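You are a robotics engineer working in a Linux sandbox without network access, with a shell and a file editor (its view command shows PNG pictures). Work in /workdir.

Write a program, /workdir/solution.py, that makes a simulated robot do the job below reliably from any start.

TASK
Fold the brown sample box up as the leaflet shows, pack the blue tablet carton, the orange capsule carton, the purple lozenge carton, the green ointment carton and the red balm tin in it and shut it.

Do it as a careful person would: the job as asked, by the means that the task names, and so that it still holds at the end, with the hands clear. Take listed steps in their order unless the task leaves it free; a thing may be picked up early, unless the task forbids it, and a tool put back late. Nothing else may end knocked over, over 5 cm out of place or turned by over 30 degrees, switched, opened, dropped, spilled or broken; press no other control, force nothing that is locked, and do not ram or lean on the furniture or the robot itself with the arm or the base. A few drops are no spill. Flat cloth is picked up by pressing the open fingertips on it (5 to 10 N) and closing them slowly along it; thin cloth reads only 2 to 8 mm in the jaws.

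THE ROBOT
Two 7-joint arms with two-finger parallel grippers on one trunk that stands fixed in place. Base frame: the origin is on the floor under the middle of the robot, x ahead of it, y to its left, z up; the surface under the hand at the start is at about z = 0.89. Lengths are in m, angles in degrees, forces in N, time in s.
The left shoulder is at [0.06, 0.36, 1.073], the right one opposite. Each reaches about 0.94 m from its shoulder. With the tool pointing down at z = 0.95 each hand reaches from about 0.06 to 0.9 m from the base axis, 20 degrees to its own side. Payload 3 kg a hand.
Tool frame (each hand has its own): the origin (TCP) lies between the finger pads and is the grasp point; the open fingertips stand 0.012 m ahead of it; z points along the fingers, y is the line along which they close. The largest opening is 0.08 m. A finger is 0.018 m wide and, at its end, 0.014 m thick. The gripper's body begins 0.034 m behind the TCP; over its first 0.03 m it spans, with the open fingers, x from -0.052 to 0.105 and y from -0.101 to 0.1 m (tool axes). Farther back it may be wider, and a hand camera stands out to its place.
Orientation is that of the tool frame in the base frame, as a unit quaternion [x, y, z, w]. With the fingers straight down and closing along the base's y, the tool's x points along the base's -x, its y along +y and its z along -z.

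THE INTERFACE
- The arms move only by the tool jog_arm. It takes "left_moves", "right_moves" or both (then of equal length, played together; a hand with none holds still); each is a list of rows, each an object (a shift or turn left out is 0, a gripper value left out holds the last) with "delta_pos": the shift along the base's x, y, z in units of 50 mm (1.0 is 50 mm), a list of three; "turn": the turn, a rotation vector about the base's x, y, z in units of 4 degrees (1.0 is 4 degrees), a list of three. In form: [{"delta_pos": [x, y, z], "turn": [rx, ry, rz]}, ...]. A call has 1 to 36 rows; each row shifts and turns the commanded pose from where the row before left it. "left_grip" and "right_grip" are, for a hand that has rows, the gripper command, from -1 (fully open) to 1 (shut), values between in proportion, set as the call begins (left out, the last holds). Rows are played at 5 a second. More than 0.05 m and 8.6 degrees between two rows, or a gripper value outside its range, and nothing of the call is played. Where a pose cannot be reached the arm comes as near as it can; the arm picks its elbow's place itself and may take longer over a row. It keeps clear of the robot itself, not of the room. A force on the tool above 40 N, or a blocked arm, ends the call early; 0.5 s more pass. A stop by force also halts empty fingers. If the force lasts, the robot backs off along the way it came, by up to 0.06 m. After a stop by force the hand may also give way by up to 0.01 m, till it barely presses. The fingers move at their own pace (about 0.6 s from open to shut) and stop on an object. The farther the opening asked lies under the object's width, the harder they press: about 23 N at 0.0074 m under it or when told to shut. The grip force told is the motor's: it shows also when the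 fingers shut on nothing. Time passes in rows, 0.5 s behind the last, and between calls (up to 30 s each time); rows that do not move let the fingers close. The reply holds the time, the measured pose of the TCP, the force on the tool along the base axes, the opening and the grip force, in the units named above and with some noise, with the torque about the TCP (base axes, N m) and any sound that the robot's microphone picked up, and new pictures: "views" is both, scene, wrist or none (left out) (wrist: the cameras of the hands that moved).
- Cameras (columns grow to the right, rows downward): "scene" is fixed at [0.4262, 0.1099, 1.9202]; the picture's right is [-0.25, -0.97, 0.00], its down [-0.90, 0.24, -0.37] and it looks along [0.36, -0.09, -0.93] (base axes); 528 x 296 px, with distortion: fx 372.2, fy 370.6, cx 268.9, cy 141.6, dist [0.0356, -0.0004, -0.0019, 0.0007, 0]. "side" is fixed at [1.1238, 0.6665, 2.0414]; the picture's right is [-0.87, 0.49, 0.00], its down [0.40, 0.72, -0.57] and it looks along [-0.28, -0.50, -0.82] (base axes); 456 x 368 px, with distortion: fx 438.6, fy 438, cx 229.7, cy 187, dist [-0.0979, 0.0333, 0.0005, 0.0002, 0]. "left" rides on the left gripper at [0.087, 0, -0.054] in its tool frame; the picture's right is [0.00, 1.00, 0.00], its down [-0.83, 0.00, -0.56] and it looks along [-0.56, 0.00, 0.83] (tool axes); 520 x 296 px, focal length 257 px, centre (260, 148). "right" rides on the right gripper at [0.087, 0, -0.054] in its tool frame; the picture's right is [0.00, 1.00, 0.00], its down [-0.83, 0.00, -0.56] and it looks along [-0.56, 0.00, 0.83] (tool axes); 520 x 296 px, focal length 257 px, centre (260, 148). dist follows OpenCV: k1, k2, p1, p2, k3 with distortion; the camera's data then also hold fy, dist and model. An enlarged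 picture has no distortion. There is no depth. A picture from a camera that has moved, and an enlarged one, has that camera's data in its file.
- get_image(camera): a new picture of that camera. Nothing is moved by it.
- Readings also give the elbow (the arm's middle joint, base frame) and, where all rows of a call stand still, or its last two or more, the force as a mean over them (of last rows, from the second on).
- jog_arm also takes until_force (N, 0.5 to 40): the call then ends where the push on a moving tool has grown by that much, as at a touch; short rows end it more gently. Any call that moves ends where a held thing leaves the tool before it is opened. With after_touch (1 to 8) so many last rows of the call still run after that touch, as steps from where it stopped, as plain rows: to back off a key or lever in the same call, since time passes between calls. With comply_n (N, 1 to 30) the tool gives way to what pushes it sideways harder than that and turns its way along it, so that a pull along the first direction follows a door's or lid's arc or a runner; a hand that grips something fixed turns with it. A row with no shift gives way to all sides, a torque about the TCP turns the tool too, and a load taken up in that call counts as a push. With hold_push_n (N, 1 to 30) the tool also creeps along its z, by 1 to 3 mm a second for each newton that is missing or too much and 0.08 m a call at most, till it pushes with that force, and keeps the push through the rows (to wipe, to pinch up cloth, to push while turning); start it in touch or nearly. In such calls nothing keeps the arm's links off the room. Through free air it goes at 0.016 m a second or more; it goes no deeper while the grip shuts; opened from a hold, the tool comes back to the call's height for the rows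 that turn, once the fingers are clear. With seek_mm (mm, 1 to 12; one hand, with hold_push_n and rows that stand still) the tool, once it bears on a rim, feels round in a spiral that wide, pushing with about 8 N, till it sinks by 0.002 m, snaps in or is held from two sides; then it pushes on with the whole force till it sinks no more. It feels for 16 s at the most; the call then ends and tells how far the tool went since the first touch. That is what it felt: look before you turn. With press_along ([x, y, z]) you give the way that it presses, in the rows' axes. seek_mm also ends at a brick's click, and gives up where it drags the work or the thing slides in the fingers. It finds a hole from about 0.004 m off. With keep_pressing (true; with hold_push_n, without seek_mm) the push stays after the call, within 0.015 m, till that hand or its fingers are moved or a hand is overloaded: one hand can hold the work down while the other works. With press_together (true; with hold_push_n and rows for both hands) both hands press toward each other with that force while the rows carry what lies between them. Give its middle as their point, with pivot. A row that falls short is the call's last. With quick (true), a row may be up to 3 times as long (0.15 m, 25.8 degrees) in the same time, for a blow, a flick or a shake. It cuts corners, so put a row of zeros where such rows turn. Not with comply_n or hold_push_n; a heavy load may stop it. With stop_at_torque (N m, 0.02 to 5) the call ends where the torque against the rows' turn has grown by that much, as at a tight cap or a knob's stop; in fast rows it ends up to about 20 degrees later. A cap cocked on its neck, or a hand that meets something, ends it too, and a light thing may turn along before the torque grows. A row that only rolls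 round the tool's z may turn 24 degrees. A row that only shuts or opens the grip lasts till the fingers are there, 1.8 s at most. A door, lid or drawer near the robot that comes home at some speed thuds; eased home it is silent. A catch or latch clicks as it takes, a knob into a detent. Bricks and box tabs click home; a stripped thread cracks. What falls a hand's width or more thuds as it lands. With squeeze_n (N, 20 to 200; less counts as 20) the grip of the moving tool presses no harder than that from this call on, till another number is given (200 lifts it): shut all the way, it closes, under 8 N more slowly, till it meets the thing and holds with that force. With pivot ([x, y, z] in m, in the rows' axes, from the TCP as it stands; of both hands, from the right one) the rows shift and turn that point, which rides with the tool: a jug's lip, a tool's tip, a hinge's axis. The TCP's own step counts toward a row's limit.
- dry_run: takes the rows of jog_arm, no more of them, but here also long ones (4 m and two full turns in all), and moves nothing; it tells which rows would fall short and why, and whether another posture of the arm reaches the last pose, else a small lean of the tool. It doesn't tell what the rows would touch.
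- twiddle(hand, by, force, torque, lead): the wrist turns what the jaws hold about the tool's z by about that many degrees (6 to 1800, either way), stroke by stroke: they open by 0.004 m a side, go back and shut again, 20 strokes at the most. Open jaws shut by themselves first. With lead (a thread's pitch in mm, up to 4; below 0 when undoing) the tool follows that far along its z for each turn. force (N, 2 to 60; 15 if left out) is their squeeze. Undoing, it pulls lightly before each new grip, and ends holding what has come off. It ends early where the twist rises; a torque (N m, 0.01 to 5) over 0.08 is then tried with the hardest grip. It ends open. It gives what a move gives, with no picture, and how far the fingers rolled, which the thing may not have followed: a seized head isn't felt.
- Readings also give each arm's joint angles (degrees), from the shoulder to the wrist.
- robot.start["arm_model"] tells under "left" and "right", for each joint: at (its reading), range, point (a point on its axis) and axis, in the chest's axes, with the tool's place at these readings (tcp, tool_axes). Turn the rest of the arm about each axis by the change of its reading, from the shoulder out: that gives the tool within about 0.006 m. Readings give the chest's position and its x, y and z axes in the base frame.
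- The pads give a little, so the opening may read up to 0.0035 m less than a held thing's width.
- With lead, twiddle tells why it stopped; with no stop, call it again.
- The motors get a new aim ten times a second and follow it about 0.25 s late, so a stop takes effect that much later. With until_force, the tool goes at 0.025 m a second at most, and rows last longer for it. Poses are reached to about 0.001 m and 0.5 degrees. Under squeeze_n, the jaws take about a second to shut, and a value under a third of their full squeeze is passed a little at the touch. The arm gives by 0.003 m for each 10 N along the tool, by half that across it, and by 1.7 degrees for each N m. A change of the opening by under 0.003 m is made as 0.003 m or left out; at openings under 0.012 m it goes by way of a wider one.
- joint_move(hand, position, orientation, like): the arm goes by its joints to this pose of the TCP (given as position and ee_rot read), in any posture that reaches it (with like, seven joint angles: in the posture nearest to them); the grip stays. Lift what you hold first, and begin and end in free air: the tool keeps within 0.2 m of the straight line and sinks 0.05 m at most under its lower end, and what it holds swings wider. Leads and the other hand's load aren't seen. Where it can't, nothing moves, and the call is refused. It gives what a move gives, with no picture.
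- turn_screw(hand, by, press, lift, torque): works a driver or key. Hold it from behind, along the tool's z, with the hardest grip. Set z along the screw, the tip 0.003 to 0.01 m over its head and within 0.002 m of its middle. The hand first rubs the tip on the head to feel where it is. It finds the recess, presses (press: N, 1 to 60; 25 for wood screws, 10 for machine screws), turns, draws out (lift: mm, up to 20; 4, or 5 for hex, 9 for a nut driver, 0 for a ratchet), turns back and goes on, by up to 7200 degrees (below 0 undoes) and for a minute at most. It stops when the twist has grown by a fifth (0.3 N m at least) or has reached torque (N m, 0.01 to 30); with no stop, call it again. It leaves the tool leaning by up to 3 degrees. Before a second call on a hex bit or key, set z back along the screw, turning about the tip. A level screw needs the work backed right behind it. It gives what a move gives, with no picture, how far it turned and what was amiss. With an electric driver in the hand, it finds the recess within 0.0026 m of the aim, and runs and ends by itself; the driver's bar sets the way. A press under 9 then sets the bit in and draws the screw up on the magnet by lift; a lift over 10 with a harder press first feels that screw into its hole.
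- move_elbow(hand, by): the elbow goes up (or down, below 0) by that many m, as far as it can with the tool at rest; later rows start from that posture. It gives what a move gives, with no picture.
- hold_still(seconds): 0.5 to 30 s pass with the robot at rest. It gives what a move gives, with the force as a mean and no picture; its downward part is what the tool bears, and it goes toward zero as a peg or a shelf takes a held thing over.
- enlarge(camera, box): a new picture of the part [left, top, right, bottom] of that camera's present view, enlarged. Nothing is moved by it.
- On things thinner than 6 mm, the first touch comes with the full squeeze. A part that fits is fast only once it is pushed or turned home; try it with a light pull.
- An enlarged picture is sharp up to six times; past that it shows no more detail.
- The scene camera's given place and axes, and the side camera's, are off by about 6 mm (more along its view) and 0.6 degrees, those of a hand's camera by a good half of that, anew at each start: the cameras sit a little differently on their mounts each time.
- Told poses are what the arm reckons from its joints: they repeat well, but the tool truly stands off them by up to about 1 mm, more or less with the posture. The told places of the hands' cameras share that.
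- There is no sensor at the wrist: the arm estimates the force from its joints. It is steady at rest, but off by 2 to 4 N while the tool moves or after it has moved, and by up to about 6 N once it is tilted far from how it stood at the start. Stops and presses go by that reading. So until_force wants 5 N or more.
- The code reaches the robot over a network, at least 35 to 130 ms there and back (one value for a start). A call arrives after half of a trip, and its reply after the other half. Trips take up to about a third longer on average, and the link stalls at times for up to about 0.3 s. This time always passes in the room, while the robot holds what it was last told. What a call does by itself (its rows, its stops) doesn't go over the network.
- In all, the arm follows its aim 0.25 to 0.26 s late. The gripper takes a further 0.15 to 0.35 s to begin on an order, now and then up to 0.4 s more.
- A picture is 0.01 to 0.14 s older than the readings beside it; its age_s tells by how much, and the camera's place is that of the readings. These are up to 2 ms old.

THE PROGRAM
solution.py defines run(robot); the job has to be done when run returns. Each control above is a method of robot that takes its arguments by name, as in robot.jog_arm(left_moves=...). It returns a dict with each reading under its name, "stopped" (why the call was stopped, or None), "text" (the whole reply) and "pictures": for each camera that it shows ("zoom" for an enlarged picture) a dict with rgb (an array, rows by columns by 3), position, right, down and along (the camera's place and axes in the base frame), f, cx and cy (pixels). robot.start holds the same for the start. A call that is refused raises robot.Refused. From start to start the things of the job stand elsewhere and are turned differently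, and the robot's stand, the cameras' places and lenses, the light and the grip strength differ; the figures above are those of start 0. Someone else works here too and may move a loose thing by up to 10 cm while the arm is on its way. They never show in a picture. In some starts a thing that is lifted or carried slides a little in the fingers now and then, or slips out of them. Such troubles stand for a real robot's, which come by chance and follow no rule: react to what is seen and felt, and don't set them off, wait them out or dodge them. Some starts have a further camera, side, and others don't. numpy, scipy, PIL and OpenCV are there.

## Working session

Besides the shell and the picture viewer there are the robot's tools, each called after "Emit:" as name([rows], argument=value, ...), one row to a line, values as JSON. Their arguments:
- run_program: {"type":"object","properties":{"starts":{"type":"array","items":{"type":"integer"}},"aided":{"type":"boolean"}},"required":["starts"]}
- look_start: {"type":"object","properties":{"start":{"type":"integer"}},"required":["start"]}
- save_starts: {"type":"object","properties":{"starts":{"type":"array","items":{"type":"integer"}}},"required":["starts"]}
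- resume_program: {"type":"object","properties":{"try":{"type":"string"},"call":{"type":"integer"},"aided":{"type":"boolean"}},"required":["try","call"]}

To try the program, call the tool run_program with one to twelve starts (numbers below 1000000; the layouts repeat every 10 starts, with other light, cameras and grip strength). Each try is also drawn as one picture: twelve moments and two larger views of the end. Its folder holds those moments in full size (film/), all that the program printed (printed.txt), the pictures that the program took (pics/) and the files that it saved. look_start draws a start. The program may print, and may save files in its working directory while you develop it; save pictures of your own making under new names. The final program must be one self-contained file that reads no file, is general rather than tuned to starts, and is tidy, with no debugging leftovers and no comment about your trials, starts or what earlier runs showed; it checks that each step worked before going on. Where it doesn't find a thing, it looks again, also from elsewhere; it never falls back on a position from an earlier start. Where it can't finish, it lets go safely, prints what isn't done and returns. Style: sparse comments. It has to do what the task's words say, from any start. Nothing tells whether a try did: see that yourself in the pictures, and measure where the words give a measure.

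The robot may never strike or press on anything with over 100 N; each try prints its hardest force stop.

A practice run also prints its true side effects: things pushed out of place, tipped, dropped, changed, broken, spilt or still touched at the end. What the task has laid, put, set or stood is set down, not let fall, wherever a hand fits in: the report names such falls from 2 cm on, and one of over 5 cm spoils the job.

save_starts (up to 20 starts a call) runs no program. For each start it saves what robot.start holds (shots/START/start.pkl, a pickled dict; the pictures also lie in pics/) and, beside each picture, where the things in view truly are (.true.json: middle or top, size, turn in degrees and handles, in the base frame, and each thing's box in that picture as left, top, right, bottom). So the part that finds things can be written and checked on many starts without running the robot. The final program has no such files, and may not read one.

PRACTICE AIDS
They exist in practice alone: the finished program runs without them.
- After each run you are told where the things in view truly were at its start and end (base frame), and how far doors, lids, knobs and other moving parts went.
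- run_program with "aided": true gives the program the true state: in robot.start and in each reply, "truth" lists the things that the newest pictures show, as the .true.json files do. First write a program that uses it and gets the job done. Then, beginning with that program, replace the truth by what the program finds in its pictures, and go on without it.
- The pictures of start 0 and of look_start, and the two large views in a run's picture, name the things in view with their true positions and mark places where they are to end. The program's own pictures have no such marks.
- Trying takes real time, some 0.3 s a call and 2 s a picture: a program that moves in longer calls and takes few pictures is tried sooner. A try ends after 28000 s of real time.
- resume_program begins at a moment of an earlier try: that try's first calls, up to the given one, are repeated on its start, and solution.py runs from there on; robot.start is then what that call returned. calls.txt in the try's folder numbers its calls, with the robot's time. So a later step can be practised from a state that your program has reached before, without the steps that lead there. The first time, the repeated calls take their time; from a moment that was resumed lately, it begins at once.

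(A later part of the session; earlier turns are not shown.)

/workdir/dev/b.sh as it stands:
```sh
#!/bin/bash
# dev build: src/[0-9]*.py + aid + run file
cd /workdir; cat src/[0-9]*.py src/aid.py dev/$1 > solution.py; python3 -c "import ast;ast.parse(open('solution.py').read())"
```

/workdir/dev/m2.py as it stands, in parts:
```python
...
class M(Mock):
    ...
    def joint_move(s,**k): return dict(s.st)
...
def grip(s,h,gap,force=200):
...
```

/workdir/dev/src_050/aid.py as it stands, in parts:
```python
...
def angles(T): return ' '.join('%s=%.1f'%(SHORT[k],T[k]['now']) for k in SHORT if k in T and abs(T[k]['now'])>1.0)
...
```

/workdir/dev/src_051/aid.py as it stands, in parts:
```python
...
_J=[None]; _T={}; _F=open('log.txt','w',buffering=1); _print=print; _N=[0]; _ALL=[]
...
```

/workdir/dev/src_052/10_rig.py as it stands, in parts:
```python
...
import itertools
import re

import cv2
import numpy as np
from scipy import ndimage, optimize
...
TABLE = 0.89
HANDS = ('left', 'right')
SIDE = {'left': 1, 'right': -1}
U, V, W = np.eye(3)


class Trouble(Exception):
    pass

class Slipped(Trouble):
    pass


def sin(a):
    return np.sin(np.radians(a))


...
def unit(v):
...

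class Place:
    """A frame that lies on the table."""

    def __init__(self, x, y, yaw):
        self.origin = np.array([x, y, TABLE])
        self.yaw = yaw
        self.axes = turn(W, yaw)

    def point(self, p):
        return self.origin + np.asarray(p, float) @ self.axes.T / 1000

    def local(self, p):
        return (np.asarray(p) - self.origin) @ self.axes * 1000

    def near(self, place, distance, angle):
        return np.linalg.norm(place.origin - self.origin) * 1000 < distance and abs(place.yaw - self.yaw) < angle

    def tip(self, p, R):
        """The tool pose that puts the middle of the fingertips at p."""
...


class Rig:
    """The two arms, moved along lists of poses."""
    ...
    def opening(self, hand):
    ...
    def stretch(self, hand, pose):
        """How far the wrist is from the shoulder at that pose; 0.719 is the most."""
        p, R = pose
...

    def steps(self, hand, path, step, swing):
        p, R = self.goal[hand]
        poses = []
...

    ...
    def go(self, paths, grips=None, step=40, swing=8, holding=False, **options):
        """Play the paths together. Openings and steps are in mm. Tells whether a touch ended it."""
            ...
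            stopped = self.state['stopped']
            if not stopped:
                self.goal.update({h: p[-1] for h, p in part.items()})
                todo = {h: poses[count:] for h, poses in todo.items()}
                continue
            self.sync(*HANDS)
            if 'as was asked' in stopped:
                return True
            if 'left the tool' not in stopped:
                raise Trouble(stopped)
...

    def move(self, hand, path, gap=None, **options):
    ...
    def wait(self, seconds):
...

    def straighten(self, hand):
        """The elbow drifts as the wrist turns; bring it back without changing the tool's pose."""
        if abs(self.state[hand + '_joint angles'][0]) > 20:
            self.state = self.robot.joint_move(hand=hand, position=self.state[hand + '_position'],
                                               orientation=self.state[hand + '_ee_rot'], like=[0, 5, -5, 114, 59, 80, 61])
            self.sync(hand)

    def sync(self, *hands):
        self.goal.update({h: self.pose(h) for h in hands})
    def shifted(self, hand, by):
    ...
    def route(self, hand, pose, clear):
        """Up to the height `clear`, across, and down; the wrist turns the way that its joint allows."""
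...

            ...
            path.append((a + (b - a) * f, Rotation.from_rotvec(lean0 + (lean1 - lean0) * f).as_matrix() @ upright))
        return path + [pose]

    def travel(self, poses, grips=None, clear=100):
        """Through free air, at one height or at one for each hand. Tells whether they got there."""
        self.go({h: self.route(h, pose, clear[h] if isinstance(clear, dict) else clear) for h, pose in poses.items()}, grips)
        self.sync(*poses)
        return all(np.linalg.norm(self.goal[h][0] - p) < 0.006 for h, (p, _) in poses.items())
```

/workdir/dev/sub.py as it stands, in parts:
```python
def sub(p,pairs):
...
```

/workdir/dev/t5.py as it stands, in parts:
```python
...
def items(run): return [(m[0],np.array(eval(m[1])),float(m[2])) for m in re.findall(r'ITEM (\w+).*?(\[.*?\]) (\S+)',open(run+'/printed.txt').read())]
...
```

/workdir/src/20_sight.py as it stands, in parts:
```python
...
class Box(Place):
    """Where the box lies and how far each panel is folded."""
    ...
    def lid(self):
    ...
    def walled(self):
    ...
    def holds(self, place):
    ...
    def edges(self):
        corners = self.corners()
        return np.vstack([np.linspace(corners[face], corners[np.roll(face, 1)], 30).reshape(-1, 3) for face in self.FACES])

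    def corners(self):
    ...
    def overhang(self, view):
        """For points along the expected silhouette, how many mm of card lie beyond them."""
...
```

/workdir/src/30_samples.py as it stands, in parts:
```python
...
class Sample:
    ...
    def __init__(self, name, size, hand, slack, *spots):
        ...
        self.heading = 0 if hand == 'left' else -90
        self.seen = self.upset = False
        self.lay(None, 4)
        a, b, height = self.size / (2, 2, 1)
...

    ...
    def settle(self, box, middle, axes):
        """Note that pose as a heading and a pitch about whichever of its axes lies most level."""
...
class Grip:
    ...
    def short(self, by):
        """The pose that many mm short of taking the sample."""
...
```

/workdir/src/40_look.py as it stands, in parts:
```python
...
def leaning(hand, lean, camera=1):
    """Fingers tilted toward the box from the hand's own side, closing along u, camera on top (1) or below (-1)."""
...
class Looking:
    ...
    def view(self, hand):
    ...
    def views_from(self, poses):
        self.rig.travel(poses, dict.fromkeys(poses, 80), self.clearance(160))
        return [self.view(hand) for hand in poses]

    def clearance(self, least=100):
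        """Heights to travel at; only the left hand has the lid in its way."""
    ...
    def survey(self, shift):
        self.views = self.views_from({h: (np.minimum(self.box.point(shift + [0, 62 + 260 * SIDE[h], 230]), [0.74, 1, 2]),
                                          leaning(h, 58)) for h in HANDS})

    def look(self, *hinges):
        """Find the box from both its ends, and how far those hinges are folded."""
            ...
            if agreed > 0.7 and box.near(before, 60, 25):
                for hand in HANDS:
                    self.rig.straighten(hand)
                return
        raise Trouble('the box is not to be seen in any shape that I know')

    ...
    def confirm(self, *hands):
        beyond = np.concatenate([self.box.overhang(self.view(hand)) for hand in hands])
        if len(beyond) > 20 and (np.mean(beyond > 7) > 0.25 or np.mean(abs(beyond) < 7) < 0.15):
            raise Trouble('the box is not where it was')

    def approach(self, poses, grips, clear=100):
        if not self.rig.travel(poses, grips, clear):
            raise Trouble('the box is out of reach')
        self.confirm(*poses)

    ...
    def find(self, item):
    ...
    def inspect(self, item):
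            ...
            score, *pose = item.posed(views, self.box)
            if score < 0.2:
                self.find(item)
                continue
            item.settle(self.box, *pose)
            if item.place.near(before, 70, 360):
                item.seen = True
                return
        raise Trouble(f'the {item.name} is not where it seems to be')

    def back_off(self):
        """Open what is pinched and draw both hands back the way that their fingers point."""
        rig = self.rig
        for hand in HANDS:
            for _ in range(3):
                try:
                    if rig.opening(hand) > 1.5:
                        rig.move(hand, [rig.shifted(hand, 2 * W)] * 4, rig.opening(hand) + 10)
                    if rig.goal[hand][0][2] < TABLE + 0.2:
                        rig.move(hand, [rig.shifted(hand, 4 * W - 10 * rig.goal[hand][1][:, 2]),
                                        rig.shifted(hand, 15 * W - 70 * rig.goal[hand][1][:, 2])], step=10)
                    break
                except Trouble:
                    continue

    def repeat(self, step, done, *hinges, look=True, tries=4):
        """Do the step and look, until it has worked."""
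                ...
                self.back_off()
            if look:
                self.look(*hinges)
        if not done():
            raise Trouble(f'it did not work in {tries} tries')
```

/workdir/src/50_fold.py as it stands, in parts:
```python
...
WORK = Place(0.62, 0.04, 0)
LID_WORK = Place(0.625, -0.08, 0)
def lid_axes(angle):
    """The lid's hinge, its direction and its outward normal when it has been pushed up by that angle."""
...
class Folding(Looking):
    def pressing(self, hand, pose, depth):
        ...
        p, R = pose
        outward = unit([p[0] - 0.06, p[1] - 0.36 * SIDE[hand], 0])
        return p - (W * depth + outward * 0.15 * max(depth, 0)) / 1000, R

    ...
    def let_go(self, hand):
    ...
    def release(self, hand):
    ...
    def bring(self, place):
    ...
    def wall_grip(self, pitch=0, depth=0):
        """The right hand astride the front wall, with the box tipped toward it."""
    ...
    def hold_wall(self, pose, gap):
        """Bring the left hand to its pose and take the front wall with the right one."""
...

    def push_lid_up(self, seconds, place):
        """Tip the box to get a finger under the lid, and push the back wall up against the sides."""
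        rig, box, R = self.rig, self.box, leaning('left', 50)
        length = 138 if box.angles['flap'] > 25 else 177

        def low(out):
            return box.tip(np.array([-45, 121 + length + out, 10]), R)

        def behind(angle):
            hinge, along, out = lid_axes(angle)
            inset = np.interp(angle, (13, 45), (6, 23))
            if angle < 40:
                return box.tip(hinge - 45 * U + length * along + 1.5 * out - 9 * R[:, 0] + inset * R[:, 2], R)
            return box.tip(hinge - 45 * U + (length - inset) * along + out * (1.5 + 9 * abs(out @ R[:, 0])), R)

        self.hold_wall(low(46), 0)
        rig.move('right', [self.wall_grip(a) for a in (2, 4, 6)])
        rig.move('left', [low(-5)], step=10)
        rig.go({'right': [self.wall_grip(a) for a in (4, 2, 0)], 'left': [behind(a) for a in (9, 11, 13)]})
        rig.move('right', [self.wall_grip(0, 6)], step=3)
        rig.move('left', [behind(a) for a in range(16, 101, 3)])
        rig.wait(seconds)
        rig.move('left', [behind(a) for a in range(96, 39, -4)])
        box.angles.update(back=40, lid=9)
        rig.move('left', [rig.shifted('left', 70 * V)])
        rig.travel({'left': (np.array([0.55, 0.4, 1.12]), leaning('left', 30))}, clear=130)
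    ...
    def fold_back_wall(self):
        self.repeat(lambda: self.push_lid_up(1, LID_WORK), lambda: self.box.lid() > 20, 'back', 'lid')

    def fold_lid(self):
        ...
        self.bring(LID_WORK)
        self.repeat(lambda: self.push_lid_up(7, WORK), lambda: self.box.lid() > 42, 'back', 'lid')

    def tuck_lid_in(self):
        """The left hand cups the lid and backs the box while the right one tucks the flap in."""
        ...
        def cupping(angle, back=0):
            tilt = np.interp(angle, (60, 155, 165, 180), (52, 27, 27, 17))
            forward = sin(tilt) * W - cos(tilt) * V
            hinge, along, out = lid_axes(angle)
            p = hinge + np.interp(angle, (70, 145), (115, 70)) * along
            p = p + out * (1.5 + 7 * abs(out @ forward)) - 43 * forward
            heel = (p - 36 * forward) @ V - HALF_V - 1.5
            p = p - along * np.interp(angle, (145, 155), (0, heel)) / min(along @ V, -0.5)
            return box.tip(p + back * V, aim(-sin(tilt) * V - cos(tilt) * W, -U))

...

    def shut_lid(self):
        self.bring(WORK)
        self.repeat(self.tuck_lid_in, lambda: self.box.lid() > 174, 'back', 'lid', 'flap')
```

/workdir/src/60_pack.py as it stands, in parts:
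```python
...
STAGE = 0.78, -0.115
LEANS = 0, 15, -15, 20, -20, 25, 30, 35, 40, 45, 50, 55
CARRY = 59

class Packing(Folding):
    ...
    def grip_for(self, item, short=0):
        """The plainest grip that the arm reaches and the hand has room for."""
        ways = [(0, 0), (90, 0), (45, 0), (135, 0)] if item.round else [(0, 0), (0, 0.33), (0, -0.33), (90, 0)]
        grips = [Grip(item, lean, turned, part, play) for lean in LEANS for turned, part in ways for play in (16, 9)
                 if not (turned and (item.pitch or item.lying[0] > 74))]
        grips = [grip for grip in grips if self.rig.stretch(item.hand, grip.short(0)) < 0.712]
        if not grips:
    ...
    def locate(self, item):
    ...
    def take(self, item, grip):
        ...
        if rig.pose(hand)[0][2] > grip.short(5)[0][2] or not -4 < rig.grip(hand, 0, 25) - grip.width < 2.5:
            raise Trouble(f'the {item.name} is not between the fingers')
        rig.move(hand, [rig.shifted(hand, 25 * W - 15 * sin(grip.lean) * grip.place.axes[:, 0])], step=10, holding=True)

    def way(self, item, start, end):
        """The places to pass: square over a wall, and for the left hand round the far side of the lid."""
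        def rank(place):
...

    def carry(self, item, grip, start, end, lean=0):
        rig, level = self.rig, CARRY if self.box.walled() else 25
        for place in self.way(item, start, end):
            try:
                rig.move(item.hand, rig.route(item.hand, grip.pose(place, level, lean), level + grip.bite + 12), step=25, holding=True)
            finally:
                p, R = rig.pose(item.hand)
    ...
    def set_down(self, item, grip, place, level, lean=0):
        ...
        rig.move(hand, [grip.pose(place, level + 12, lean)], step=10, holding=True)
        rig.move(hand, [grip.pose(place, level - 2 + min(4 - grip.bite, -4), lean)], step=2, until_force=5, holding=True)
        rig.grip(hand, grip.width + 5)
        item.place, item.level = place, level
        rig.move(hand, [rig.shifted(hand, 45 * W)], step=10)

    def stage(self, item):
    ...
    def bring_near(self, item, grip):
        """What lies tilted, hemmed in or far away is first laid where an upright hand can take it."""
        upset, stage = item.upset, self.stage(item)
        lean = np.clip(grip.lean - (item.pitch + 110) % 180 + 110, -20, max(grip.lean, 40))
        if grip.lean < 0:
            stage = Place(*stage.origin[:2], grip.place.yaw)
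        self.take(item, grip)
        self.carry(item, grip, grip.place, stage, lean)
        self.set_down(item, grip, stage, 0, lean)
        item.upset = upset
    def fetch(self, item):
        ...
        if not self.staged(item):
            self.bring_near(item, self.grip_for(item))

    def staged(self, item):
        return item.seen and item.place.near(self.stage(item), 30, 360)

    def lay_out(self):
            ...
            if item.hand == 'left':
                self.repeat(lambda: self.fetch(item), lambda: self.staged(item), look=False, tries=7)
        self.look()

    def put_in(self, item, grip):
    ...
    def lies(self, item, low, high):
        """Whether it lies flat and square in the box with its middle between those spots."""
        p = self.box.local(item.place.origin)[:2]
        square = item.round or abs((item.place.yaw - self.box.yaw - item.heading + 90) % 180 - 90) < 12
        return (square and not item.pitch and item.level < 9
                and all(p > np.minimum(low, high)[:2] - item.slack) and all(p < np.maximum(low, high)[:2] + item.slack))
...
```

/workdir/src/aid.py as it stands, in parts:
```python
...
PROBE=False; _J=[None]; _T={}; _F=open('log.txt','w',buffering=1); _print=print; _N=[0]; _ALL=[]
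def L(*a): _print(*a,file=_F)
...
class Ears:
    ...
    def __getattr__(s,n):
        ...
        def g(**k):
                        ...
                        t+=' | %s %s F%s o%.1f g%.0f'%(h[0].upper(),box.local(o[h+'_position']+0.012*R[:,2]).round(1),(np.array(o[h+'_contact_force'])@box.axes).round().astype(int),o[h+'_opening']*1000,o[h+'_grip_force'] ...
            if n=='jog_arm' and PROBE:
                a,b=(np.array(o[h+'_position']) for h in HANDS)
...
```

```bash
cd /workdir && cp -r src dev/src_053 && python3 - <<'E'
import sys; sys.path.insert(0,'dev')
from sub import sub
sub('src/10_rig.py',[
("import re\n\nimport cv2","import re\nfrom contextlib import suppress\n\nimport cv2"),
("U, V, W = np.eye(3)\n","U, V, W = np.eye(3)\nREACH = 0.712\nPOSTURE = [0, 5, -5, 114, 59, 80, 61]\n"),
("class Slipped(Trouble):\n    pass\n","class Slipped(Trouble):\n    pass\n\n\nclass OutOfReach(Trouble):\n    pass\n"),
('''        """How far the wrist is from the shoulder at that pose; 0.719 is the most."""''','''        """How far the wrist is from the shoulder at that pose."""'''),
('''    def steps(self''','''    def within_reach(self, hand, pose):
        p, R = pose
        return p - outward(hand, p) * 1.1 * max(self.stretch(hand, pose) - REACH, 0), R

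    def steps(self'''),
('''class Place:''','''def outward(hand, p):
    """The level direction from the hand's shoulder to p."""
    return unit([p[0] - 0.06, p[1] - 0.36 * SIDE[hand], 0])


class Place:'''),
('''            if not stopped:
                self.goal.update''','''            if not stopped and 'out of reach' not in self.state['text']:
                self.goal.update'''),
('''            self.sync(*HANDS)
            if 'as was asked' ''','''            self.sync(*HANDS)
            if not stopped:
                raise OutOfReach('the arm does not reach that far')
            if 'as was asked' '''),
('''    def straighten(self, hand):
        """The elbow drifts as the wrist turns; bring it back without changing the tool's pose."""
        if abs(self.state[hand + '_joint angles'][0]) > 20:
            self.state = self.robot.joint_move(hand=hand, position=self.state[hand + '_position'],
                                               orientation=self.state[hand + '_ee_rot'], like=[0, 5, -5, 114, 59, 80, 61])
            self.sync(hand)

''',''),
("        return path + [pose]\n","        return [self.within_reach(hand, pose) for pose in path + [pose]]\n"),
('''        """Through free air, at one height or at one for each hand. Tells whether they got there."""''','''        """Through free air, at one height or at one for each hand."""'''),
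('''        self.sync(*poses)
        return all(np.linalg.norm(self.goal[h][0] - p) < 0.006 for h, (p, _) in poses.items())
''','''        self.sync(*poses)

    def park(self, poses, clear):
        """Travel with open hands, and undo the drift that the wrist's turns leave in the arms' posture."""
        astray = []
        try:
            self.travel(poses, dict.fromkeys(poses, 80), clear)
        except OutOfReach:
            for hand, pose in poses.items():
                try:
                    self.travel({hand: pose}, None, clear)
                except OutOfReach:
                    astray.append(hand)
        for hand, (p, R) in poses.items():
            if hand in astray or max(abs(np.subtract(self.state[hand + '_joint angles'], POSTURE)[:5:2])) > 25:
                with suppress(self.robot.Refused):
                    self.state = self.robot.joint_move(hand=hand, position=p.tolist(), like=POSTURE,
                                                       orientation=Rotation.from_matrix(R).as_quat().tolist())
                self.sync(hand)
'''),
])
sub('src/20_sight.py',[
('''        corners = self.corners()
        return np.vstack([np.linspace''','''        corners = Box(*self.origin[:2], self.yaw, {**self.angles, 'front': 90 * self.walled()}).corners()
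        return np.vstack([np.linspace'''),
])
sub('src/30_samples.py',[
("        self.seen = self.upset = False\n","        self.seen = self.upset = self.dropped = False\n"),
])
sub('src/40_look.py',[
('''        self.rig.travel(poses, dict.fromkeys(poses, 80), self.clearance(160))
        return''','''        with suppress(OutOfReach):
            self.rig.travel(poses, dict.fromkeys(poses, 80), self.clearance(160))
        return'''),
('''        self.views = self.views_from({h: (np.minimum(self.box.point(shift + [0, 62 + 260 * SIDE[h], 230]), [0.74, 1, 2]),
                                          leaning(h, 58)) for h in HANDS})
''','''        self.rig.park({h: (np.minimum(self.box.point(shift + [0, 62 + 260 * SIDE[h], 230]), [0.74, 1, 2]), leaning(h, 58))
                       for h in HANDS}, self.clearance(160))
        self.views = [self.view(hand) for hand in HANDS]
'''),
('''                for hand in HANDS:
                    self.rig.straighten(hand)
                return''','''                return'''),
('''        beyond = np.concatenate([self.box.overhang(self.view(hand)) for hand in hands])
        if len(beyond) > 20 and (np.mean(beyond > 7) > 0.25 or np.mean(abs(beyond) < 7) < 0.15):
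            raise Trouble('the box is not where it was')
''','''        for beyond in (self.box.overhang(self.view(hand)) for hand in hands):
            if np.sum(beyond > 7) > 18 + 0.2 * len(beyond) or np.sum(abs(beyond) < 7) < 0.15 * len(beyond) - 3:
                raise Trouble('the box is not where it was')
'''),
('''        if not self.rig.travel(poses, grips, clear):
            raise Trouble('the box is out of reach')
''','''        self.rig.travel(poses, grips, clear)
'''),
('''            if score < 0.2:
                self.find(item)
                continue
            item.settle(self.box, *pose)
            if item.place.near(before, 70, 360):
                item.seen = True
                return
''','''            if score > 0.08:
                item.settle(self.box, *pose)
            else:
                self.find(item)
            if item.place.near(before, 70 if score > 0.08 else 20, 360):
                item.seen = True
                return
'''),
('''        """Open what is pinched and draw both hands back the way that their fingers point."""
        rig = self.rig
        for hand in HANDS:
            for _ in range(3):
                try:
                    if rig.opening(hand) > 1.5:
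                        rig.move(hand, [rig.shifted(hand, 2 * W)] * 4, rig.opening(hand) + 10)
                    if rig.goal[hand][0][2] < TABLE + 0.2:
                        rig.move(hand, [rig.shifted(hand, 4 * W - 10 * rig.goal[hand][1][:, 2]),
                                        rig.shifted(hand, 15 * W - 70 * rig.goal[hand][1][:, 2])], step=10)
                    break
                except Trouble:
                    continue
''','''        """Set down what is held, open what is pinched and draw both hands back the way that their fingers point."""
        rig = self.rig
        for hand in HANDS:
            height = (rig.goal[hand][0][2] - TABLE) * 1000
            if 15 < rig.opening(hand) < 60 and rig.state[hand + '_grip_force'] > 12 and height > 30:
                with suppress(Trouble):
                    rig.move(hand, [rig.shifted(hand, (20 - height) * W)], step=5, until_force=7, holding=True)
            for _ in range(3):
                with suppress(Trouble):
                    if rig.opening(hand) > 1.5:
                        rig.move(hand, [rig.shifted(hand, 2 * W)] * 4, rig.opening(hand) + 10)
                    if rig.goal[hand][0][2] < TABLE + 0.2:
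                        rig.move(hand, [rig.shifted(hand, 4 * W - 10 * rig.goal[hand][1][:, 2]),
                                        rig.shifted(hand, 15 * W - 70 * rig.goal[hand][1][:, 2])], step=10)
                    break
'''),
('''    def repeat(self, step, done, *hinges, look=True, tries=4):''','''    def repeat(self, step, done, *hinges, tries=4):'''),
('''            if look:
                self.look(*hinges)
''','''            self.look(*hinges)
'''),
])
sub('src/50_fold.py',[
('''        outward = unit([p[0] - 0.06, p[1] - 0.36 * SIDE[hand], 0])
        return p - (W * depth + outward * 0.15''','''        return p - (W * depth + outward(hand, p) * 0.15'''),
('''    def push_lid_up(self, seconds, place):
        """Tip the box to get a finger under the lid, and push the back wall up against the sides."""
        rig, box, R = self.rig, self.box, leaning('left', 50)
        length = 138 if box.angles['flap'] > 25 else 177

        def low(out):
            return box.tip(np.array([-45, 121 + length + out, 10]), R)

        def behind(angle):
            hinge, along, out = lid_axes(angle)
''','''    def push_lid_up(self, place, seconds, fully):
        """Get a finger behind the lid and push it up; if `fully`, on till the back wall meets the sides."""
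        rig, box = self.rig, self.box
        length, first = 138 if box.angles['flap'] > 25 else 177, max(box.lid() - 5, 16)

        def low(out):
            return box.tip(np.array([-45, 121 + length + out, 10]), leaning('left', 50))

        def behind(angle, down=0):
            """At the lid's edge, or that share of the way down to its hinge."""
            hinge, along, out = lid_axes(angle)
            R = leaning('left', 50 + 12 * down)
'''),
('''(length - inset) * along + out * (1.5 + 9 * abs(out @ R[:, 0])), R)

        self.hold_wall(low(46), 0)
        rig.move('right', [self.wall_grip(a) for a in (2, 4, 6)])
        rig.move('left', [low(-5)], step=10)
        rig.go({'right': [self.wall_grip(a) for a in (4, 2, 0)], 'left': [behind(a) for a in (9, 11, 13)]})
        rig.move('right', [self.wall_grip(0, 6)], step=3)
        rig.move('left', [behind(a) for a in range(16, 101, 3)])
        rig.wait(seconds)
        rig.move('left', [behind(a) for a in range(96, 39, -4)])
        box.angles.update(back=40, lid=9)
''','''(length - inset) * (1 - down) * along + out * (1.5 + 9 * abs(out @ R[:, 0])), R)

        if first > 16:
            p, R = behind(first)
            self.hold_wall((p + 0.05 * box.axes[:, 1], R), 0)
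        else:
            # Tipping the box lifts the lid's edge off the table.
            self.hold_wall(low(46), 0)
            rig.move('right', [self.wall_grip(a) for a in (2, 4, 6)])
            rig.move('left', [low(-5)], step=10)
            rig.go({'right': [self.wall_grip(a) for a in (4, 2, 0)], 'left': [behind(a) for a in (9, 11, 13)]})
        sliding = [behind(100, down) for down in np.linspace(0, 1, 15)] * fully
        rig.move('right', [self.wall_grip(0, 6)], step=3)
        rig.move('left', [behind(a) for a in np.arange(100, first, -3)[::-1]] + sliding, step=12)
        rig.wait(seconds)
        rig.move('left', sliding[::-2] + [behind(a) for a in range(96, 39, -4)])
        box.angles.update(back=48 if fully else 40, lid=9)
'''),
("self.push_lid_up(1, LID_WORK), lambda: self.box.lid() > 20","self.push_lid_up(LID_WORK, 1, True), lambda: self.box.lid() > 30"),
("self.push_lid_up(7, WORK), lambda","self.push_lid_up(WORK, 7, False), lambda"),
('''            tilt = np.interp(angle, (60, 155, 165, 180), (52, 27, 27, 17))
''','''            """One finger on the lid; late in the swing the other one holds the back wall upright."""
            tilt = np.interp(angle, (132, 155, 165, 180), (55, 33, 27, 17))
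'''),
("np.interp(angle, (70, 145), (115, 70))","np.interp(angle, (70, 95, 120), (115, 55, 60))"),
("np.interp(angle, (145, 155), (0, heel))","np.interp(angle, (120, 132), (0, heel))"),
('''    def shut_lid(self):
        self.bring(WORK)
        self.repeat(self.tuck_lid_in, lambda: self.box.lid() > 174, 'back', 'lid', 'flap')''','''    def close_lid(self):
        self.repeat(lambda: self.push_lid_up(WORK, 7, True), lambda: self.box.lid() > 44, 'back', 'lid')
        self.bring(WORK)
        self.tuck_lid_in()

    def shut_lid(self):
        self.repeat(self.close_lid, lambda: self.box.lid() > 174, 'back', 'lid', 'flap')'''),
])
sub('src/60_pack.py',[
("LEANS = 0, 15, -15, 20, -20, 25, 30, 35, 40, 45, 50, 55\n","LEANS = {'left': (0, *range(15, 56, 5)), 'right': (0, 15, -15, 20, -20, 25, 30)}\n"),
("for lean in LEANS for turned","for lean in LEANS[item.hand] for turned"),
("grip.short(0)) < 0.712]","grip.short(0)) < REACH]"),
('''            raise Trouble(f'the {item.name} is not between the fingers')
        rig.move(hand, [rig.shifted(hand, 25 * W - 15 * sin(grip.lean) * grip.place.axes[:, 0])], step=10, holding=True)
''','''            raise Trouble(f'the {item.name} is not between the fingers')
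        item.dropped = True
        lifted = rig.shifted(hand, 25 * W - 15 * sin(grip.lean) * grip.place.axes[:, 0])
        rig.move(hand, [rig.within_reach(hand, lifted)], step=10, holding=True)
'''),
('''    def carry(self, item, grip, start, end, lean=0):
        rig, level = self.rig, CARRY if self.box.walled() else 25
        for place in self.way(item, start, end):
            try:
                rig.move(item.hand, rig.route(item.hand, grip.pose(place, level, lean), level + grip.bite + 12), step=25, holding=True)
''','''    def carry(self, item, grip, start, end):
        rig, level = self.rig, CARRY if self.box.walled() else 25
        for place in self.way(item, start, end):
            try:
                path = rig.route(item.hand, grip.pose(place, level, grip.lean), level + grip.bite + 12)
                rig.move(item.hand, path, step=25, holding=True)
'''),
('''step=2, until_force=5, holding=True)
        rig.grip(hand, grip.width + 5)
        item.place, item.level = place, level
        rig.move(hand, [rig.shifted(hand, 45 * W)], step=10)
''','''step=2, holding=True,
                 until_force=10 if item.pitch else 5)
        rig.grip(hand, grip.width + 5)
        item.place, item.level, item.dropped = place, level, False
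        rig.move(hand, [rig.within_reach(hand, rig.shifted(hand, 45 * W))], step=10)
'''),
('''        lean = np.clip(grip.lean - (item.pitch + 110) % 180 + 110, -20, max(grip.lean, 40))
        if grip.lean < 0:
            stage = Place(*stage.origin[:2], grip.place.yaw)
        self.take(item, grip)
        self.carry(item, grip, grip.place, stage, lean)
''','''        level = np.clip(grip.lean - (item.pitch + 110) % 180 + 110, -20, max(grip.lean, 40))
        lean = next((lean for lean in np.linspace(level, grip.lean, 8)
                     if self.rig.stretch(item.hand, grip.pose(stage, 15, lean)) < REACH), grip.lean)
        self.take(item, grip)
        self.carry(item, grip, grip.place, stage)
'''),
('''            self.bring_near(item, self.grip_for(item))

    def staged''','''            self.bring_near(item, self.grip_for(item))
            self.locate(item)

    def staged'''),
('''look=False, tries=7)
        self.look()
''','''tries=7)
'''),
('''        """Whether it lies flat and square in the box with its middle between those spots."""''','''        """Whether it was laid flat and square in the box with its middle between those spots."""'''),
("(square and not item.pitch and item.level < 9","(square and not item.pitch and not item.dropped and item.level < 9"),
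])
sub('src/aid.py',[
("            if n=='jog_arm' and PROBE:","            if 'park' in t: t+=' J '+' '.join(str(np.round(o[h+'_joint angles']).astype(int)) for h in HANDS)+' '+n\n            if n=='jog_arm' and PROBE:"),
])
E
sed -i "s/s.views=s.views_from.*/s.survey(0*U)/" dev/m2.py; python3 dev/m2.py | tail -5
```

```text
look 977 {'front': 90, 'top': 90, 'inner': 90, 'back': 40, 'lid': 9, 'flap': 55, 'near side': 84, 'near wing': 90, 'near front ear': 85, 'near back ear': 85, 'far side': 84, 'far wing': 90, 'far front ear': 85, 'far back ear': 85}
look 1035 {'front': 90, 'top': 90, 'inner': 90, 'back': 40, 'lid': 9, 'flap': 55, 'near side': 84, 'near wing': 90, 'near front ear': 85, 'near back ear': 85, 'far side': 84, 'far wing': 90, 'far front ear': 85, 'far back ear': 85}
look 1100 {'front': 90, 'top': 90, 'inner': 90, 'back': 88, 'lid': 92, 'flap': 88, 'near side': 84, 'near wing': 90, 'near front ear': 85, 'near back ear': 85, 'far side': 84, 'far wing': 90, 'far front ear': 85, 'far back ear': 85}
The box is folded, packed and shut.
1099.6000000000006
```

```bash
cd /workdir && cat > dev/r7.py <<'E'
_rng=[None]
def _R(s):
    if _rng[0] is None: _rng[0]=np.random.default_rng(int(abs(s.rig.robot.start['left_position'][0])*1e5)+7)
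    return _rng[0]
_carry=Packing.carry
def _c(s,item,grip,start,end):
    n=getattr(item,'_drops',0)
    if s.box.holds(end) and not s.box.holds(start):
        item._drops=n+1
        if n<1 and _R(s).random()<(0.5 if item.hand=='left' else 0.3):
            u,v,_=item.spots[0]; half=item.size[0]/2
            d=_R(s).uniform(-half-8,half+8)
            at=[96+d,v,0] if item.hand=='left' else [u,-71+d,0]
            spot=Place(*s.box.point(at)[:2],end.yaw+_R(s).uniform(-8,8))
            _carry(s,item,grip,start,spot)
            L('##### FORCED drop',item.name,np.round(at))
            s.rig.grip(item.hand,grip.width+16)
            item.place=Place(*(spot.origin[:2]+_R(s).normal(0,0.02,2)),spot.yaw)
            raise Slipped('forced')
    _carry(s,item,grip,start,end)
Packing.carry=_c
_shut=Folding.shut_lid
def _sl(s):
    if _R(s).random()<0.4:
        L('##### FORCED lid back')
        rig,box=s.rig,s.box
        def against(angle, off=0):
            hinge, along, out = lid_axes(angle)
            return box.tip(hinge + (45 + angle) * along - (1.5 + off + 9 * sin(angle)) * out, leaning('left', 0))
        s.hold_wall(against(box.lid(), 25), 70)
        rig.move('left', [against(a) for a in np.linspace(box.lid(), 8, 12)], step=10)
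        rig.wait(_R(s).uniform(0.5,3))
        rig.move('left', [against(a,10) for a in np.linspace(8,45,5)]+[against(45, 70)], step=10)
        s.release('right'); s.look('back','lid')
    _shut(s)
Packing.shut_lid=_sl
_wait=Rig.wait
def _w(s,seconds):
    f=_sys._getframe(1); j=_J[0]
    _wait(s,seconds)
    if f.f_code.co_name=='tuck_lid_in' and seconds==5 and not hasattr(j,'_ab'):
        j._ab=1; r=_R(j).random()
        if r<0.25: raise Trouble('FORCED abort of the lid')
        if r<0.5:
            cup,ahead=f.f_locals['cupping'],f.f_locals['ahead']
            s.move('right',[f.f_locals['pinning'](-6)],step=4); s.move('right',[ahead(-150,90)],step=12)
            s.move('left',[cup(a) for a in range(152,181,2)],step=3); _wait(s,10)
            j.box.angles.update(back=88, lid=92, flap=88)
            s.grip('left',80); j.let_go('left')
            raise Trouble('FORCED lid with flap outside')
Rig.wait=_w
E
dev/b.sh r7.py
```

```text
(no output)
```

Emit:
run_program(starts=[70,71,72,73,74,75,76,77,78,79], aided=true)

```text
start 70: the program ran to its end; ended at 1698 s after 752 calls; force stops 0; side effects: none; picture: runs/054_start70/film.png
truly, at the start (base frame, m): brown sample box middle [0.694, -0.035, 0.891], turned 12.0 degrees; blue tablet carton middle [0.653, -0.338, 0.903], turned -91.0 degrees; brown sample box inside top [0.693, -0.034, 0.893], turned 12.0 degrees; orange capsule carton middle [0.728, -0.34, 0.903], turned -91.0 degrees; purple lozenge carton middle [0.944, 0.301, 0.903], turned -166.0 degrees; green ointment carton middle [0.965, 0.219, 0.904], turned -166.0 degrees; red balm tin middle [0.803, -0.342, 0.903], turned -91.0 degrees; brown sample box left front ear middle [0.597, -0.158, 0.891], turned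 to -0.0 degrees (shut 90.0, open 0.0); brown sample box left side middle [0.576, -0.061, 0.891], turned to 0.0 degrees (shut 90.0, open 0.0); steel sample tray middle [0.728, -0.34, 0.896], turned -91.0 degrees; brown sample box inner wall middle [0.725, -0.183, 0.891], turned to -0.0 degrees (shut 90.0, open 0.0); brown sample box wall top middle [0.72, -0.157, 0.891], turned to -0.0 degrees (shut 90.0, open 0.0); brown sample box front wall middle [0.714, -0.131, 0.891], turned to -0.0 degrees (shut 90.0, open 0.0); brown sample box left back ear middle [0.556, 0.034, 0.891], turned to 0.0 degrees (shut 90.0, open 0.0)
truly, at the end (base frame, m): brown sample box middle [0.621, 0.041, 0.891], turned 0.0 degrees; blue tablet carton middle [0.556, 0.071, 0.902], turned -90.0 degrees; brown sample box inside top [0.621, 0.043, 0.893], turned 0.0 degrees; orange capsule carton middle [0.601, 0.071, 0.902], turned -90.0 degrees; purple lozenge carton middle [0.662, 0.087, 0.902], turned 180.0 degrees; green ointment carton middle [0.592, 0.004, 0.903], turned -178.0 degrees; red balm tin middle [0.666, 0.035, 0.902], turned -92.0 degrees; brown sample box wall top middle [0.621, -0.03, 0.939], turned to 89.4 degrees (shut 90.0, open 0.0); brown sample box front wall middle [0.621, -0.034, 0.915], turned to 89.4 degrees (shut 90.0, open 0.0); brown sample box lid flap middle [0.621, -0.022, 0.919], turned to 86.8 degrees (shut 90.0, open 0.0); brown sample box inner wall middle [0.621, -0.026, 0.915], turned to 89.7 degrees (shut 90.0, open 0.0); brown sample box left front ear middle [0.553, -0.03, 0.915], turned to 89.6 degrees (shut 90.0, open 0.0); brown sample box right front ear middle [0.688, -0.03, 0.915], turned to 89.6 degrees (shut 90.0, open 0.0); brown sample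 box lid middle [0.621, 0.048, 0.938], turned to 92.8 degrees (shut 90.0, open 0.0); brown sample box left lid wing middle [0.529, 0.045, 0.921], turned to 91.8 degrees (shut 90.0, open 0.0); brown sample box right lid wing middle [0.712, 0.045, 0.921], turned to 91.5 degrees (shut 90.0, open 0.0)
truly, parts that move: brown sample box left front ear turns from 90 (shut) to 0 (open) degrees: -0 at the start, -8.5 to 144.2 on the way, 89.6 at the end; brown sample box left side turns from 90 (shut) to 0 (open) degrees: 0 at the start, 0 to 140.2 on the way, 89.4 at the end; brown sample box inner wall turns from 90 (shut) to 0 (open) degrees: -0 at the start, -0 to 108.9 on the way, 89.7 at the end; brown sample box wall top turns from 90 (shut) to 0 (open) degrees: -0 at the start, -0.3 to 97.7 on the way, 89.4 at the end; brown sample box front wall turns from 90 (shut) to 0 (open) degrees: -0 at the start, -0.2 to 90.4 on the way, 89.4 at the end; brown sample box left back ear turns from 90 (shut) to 0 (open) degrees: 0 at the start, -8.8 to 142.9 on the way, 89.4 at the end; brown sample box lid flap turns from 90 (shut) to 0 (open) degrees: 0 at the start, 0 to 120.3 on the way, 86.8 at the end; brown sample box right lid wing turns from 90 (shut) to 0 (open) degrees: 0 at the start, 0 to 155.3 on the way, 91.5 at the end
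Trying again: the blue tablet carton is not between the fingers
Trying again: forced
Trying again: forced
Trying again: the green ointment carton is not between the fingers
Trying again: the green ointment carton is not between the fingers
Trying again: the green ointment carton is not between the fingers
Trying again: the green ointment carton is not between the fingers
The box is folded, packed and shut.

start 71: the program ran to its end; ended at 1743 s after 784 calls; force stops 1, the hardest at 40 N; side effects: none; picture: runs/054_start71/film.png
truly, at the start (base frame, m): brown sample box middle [0.668, 0.012, 0.891], turned 13.0 degrees; blue tablet carton middle [0.707, -0.325, 0.903], turned -88.0 degrees; brown sample box inside top [0.668, 0.013, 0.893], turned 13.0 degrees; orange capsule carton middle [0.782, -0.322, 0.903], turned -88.0 degrees; purple lozenge carton middle [0.915, 0.279, 0.903], turned -165.0 degrees; green ointment carton middle [0.937, 0.197, 0.904], turned -165.0 degrees; red balm tin middle [0.857, -0.319, 0.903], turned -88.0 degrees; brown sample box lid middle [0.626, 0.197, 0.891], turned to -0.0 degrees (shut 90.0, open 0.0); brown sample box back wall middle [0.646, 0.107, 0.891], turned to -0.0 degrees (shut 90.0, open 0.0); brown sample box left lid wing middle [0.518, 0.175, 0.891], turned to 0.0 degrees (shut 90.0, open 0.0); brown sample box left back ear middle [0.53, 0.079, 0.891], turned to 0.0 degrees (shut 90.0, open 0.0); brown sample box lid flap middle [0.606, 0.283, 0.891], turned to 0.0 degrees (shut 90.0, open 0.0); brown sample box right lid wing middle [0.732, 0.225, 0.891], turned to 0.0 degrees (shut 90.0, open 0.0); brown sample box right back ear middle [0.763, 0.133, 0.891], turned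 to 0.0 degrees (shut 90.0, open 0.0); brown sample box left side middle [0.551, -0.015, 0.891], turned to 0.0 degrees (shut 90.0, open 0.0); brown sample box right side middle [0.785, 0.039, 0.891], turned to 0.0 degrees (shut 90.0, open 0.0)
truly, at the end (base frame, m): brown sample box middle [0.62, 0.04, 0.891], turned 0.0 degrees; blue tablet carton middle [0.558, 0.072, 0.902], turned -90.0 degrees; brown sample box inside top [0.62, 0.042, 0.893], turned 0.0 degrees; orange capsule carton middle [0.602, 0.073, 0.902], turned -90.0 degrees; purple lozenge carton middle [0.666, 0.091, 0.902], turned -1.0 degrees; green ointment carton middle [0.592, 0.011, 0.903], turned 180.0 degrees; red balm tin middle [0.666, 0.047, 0.902], turned -130.0 degrees; brown sample box wall top middle [0.621, -0.031, 0.939], turned to 87.7 degrees (shut 90.0, open 0.0); brown sample box front wall middle [0.621, -0.034, 0.915], turned to 89.4 degrees (shut 90.0, open 0.0); brown sample box inner wall middle [0.621, -0.027, 0.916], turned to 91.5 degrees (shut 90.0, open 0.0); brown sample box lid flap middle [0.621, -0.023, 0.916], turned to 86.7 degrees (shut 90.0, open 0.0); brown sample box right front ear middle [0.688, -0.03, 0.915], turned to 89.6 degrees (shut 90.0, open 0.0); brown sample box left front ear middle [0.553, -0.031, 0.915], turned to 89.6 degrees (shut 90.0, open 0.0); brown sample box lid middle [0.62, 0.047, 0.937], turned to 93.2 degrees (shut 90.0, open 0.0); brown sample box left lid wing middle [0.529, 0.044, 0.919], turned to 92.2 degrees (shut 90.0, open 0.0); brown sample box right lid wing middle [0.712, 0.044, 0.919], turned to 91.3 degrees (shut 90.0, open 0.0)
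truly, parts that move: brown sample box lid turns from 90 (shut) to 0 (open) degrees: -0 at the start, -0.2 to 93.2 on the way, 93.2 at the end; brown sample box back wall turns from 90 (shut) to 0 (open) degrees: -0 at the start, -0.8 to 90.5 on the way, 88.4 at the end; brown sample box left lid wing turns from 90 (shut) to 0 (open) degrees: 0 at the start, 0 to 155.9 on the way, 92.2 at the end; brown sample box left back ear turns from 90 (shut) to 0 (open) degrees: 0 at the start, -6.8 to 142.8 on the way, 89.5 at the end; brown sample box lid flap turns from 90 (shut) to 0 (open) degrees: 0 at the start, 0 to 120.8 on the way, 86.7 at the end; brown sample box right lid wing turns from 90 (shut) to 0 (open) degrees: 0 at the start, 0 to 154.4 on the way, 91.3 at the end; brown sample box right back ear turns from 90 (shut) to 0 (open) degrees: 0 at the start, -3.7 to 144.3 on the way, 89.5 at the end; brown sample box left side turns from 90 (shut) to 0 (open) degrees: 0 at the start, 0 to 139.1 on the way, 89.3 at the end
Trying again: stopped in row 18 (left hand): the held thing left the tool; the commanded pose is now the measured one
Trying again: stopped in row 2 (right hand): the force on the tool passed its limit at 40 N (the readings are from after the stop); the commanded pose is now the measured one
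Trying again: stopped in row 19 (right hand): the held thing left the tool; the commanded pose is now the measured one
Trying again: forced
Trying again: forced
The box is folded, packed and shut.

start 72: the program ran to its end; ended at 1483 s after 609 calls; force stops 1, the hardest at 40 N; side effects: sb lozenges was dropped, not set down; purple lozenge carton was let fall 6 cm into its place; picture: runs/054_start72/film.png
truly, at the start (base frame, m): brown sample box middle [0.689, -0.021, 0.891], turned 12.0 degrees; blue tablet carton middle [0.602, -0.33, 0.903], turned -80.0 degrees; brown sample box inside top [0.689, -0.019, 0.893], turned 12.0 degrees; orange capsule carton middle [0.676, -0.317, 0.903], turned -80.0 degrees; purple lozenge carton middle [0.91, 0.276, 0.903], turned -166.0 degrees; green ointment carton middle [0.931, 0.194, 0.904], turned -166.0 degrees; red balm tin middle [0.749, -0.305, 0.903], turned -80.0 degrees; brown sample box lid middle [0.651, 0.166, 0.891], turned to -0.0 degrees (shut 90.0, open 0.0); brown sample box left front ear middle [0.591, -0.142, 0.891], turned to -0.0 degrees (shut 90.0, open 0.0); brown sample box lid flap middle [0.633, 0.252, 0.891], turned to 0.0 degrees (shut 90.0, open 0.0); brown sample box back wall middle [0.67, 0.075, 0.891], turned to -0.0 degrees (shut 90.0, open 0.0); steel sample tray middle [0.676, -0.317, 0.896], turned -80.0 degrees; brown sample box right lid wing middle [0.758, 0.191, 0.891], turned to 0.0 degrees (shut 90.0, open 0.0); brown sample box left lid wing middle [0.543, 0.147, 0.891], turned to 0.0 degrees (shut 90.0, open 0.0); brown sample box right back ear middle [0.787, 0.099, 0.891], turned to 0.0 degrees (shut 90.0, open 0.0); brown sample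 box inner wall middle [0.719, -0.169, 0.891], turned to -0.0 degrees (shut 90.0, open 0.0)
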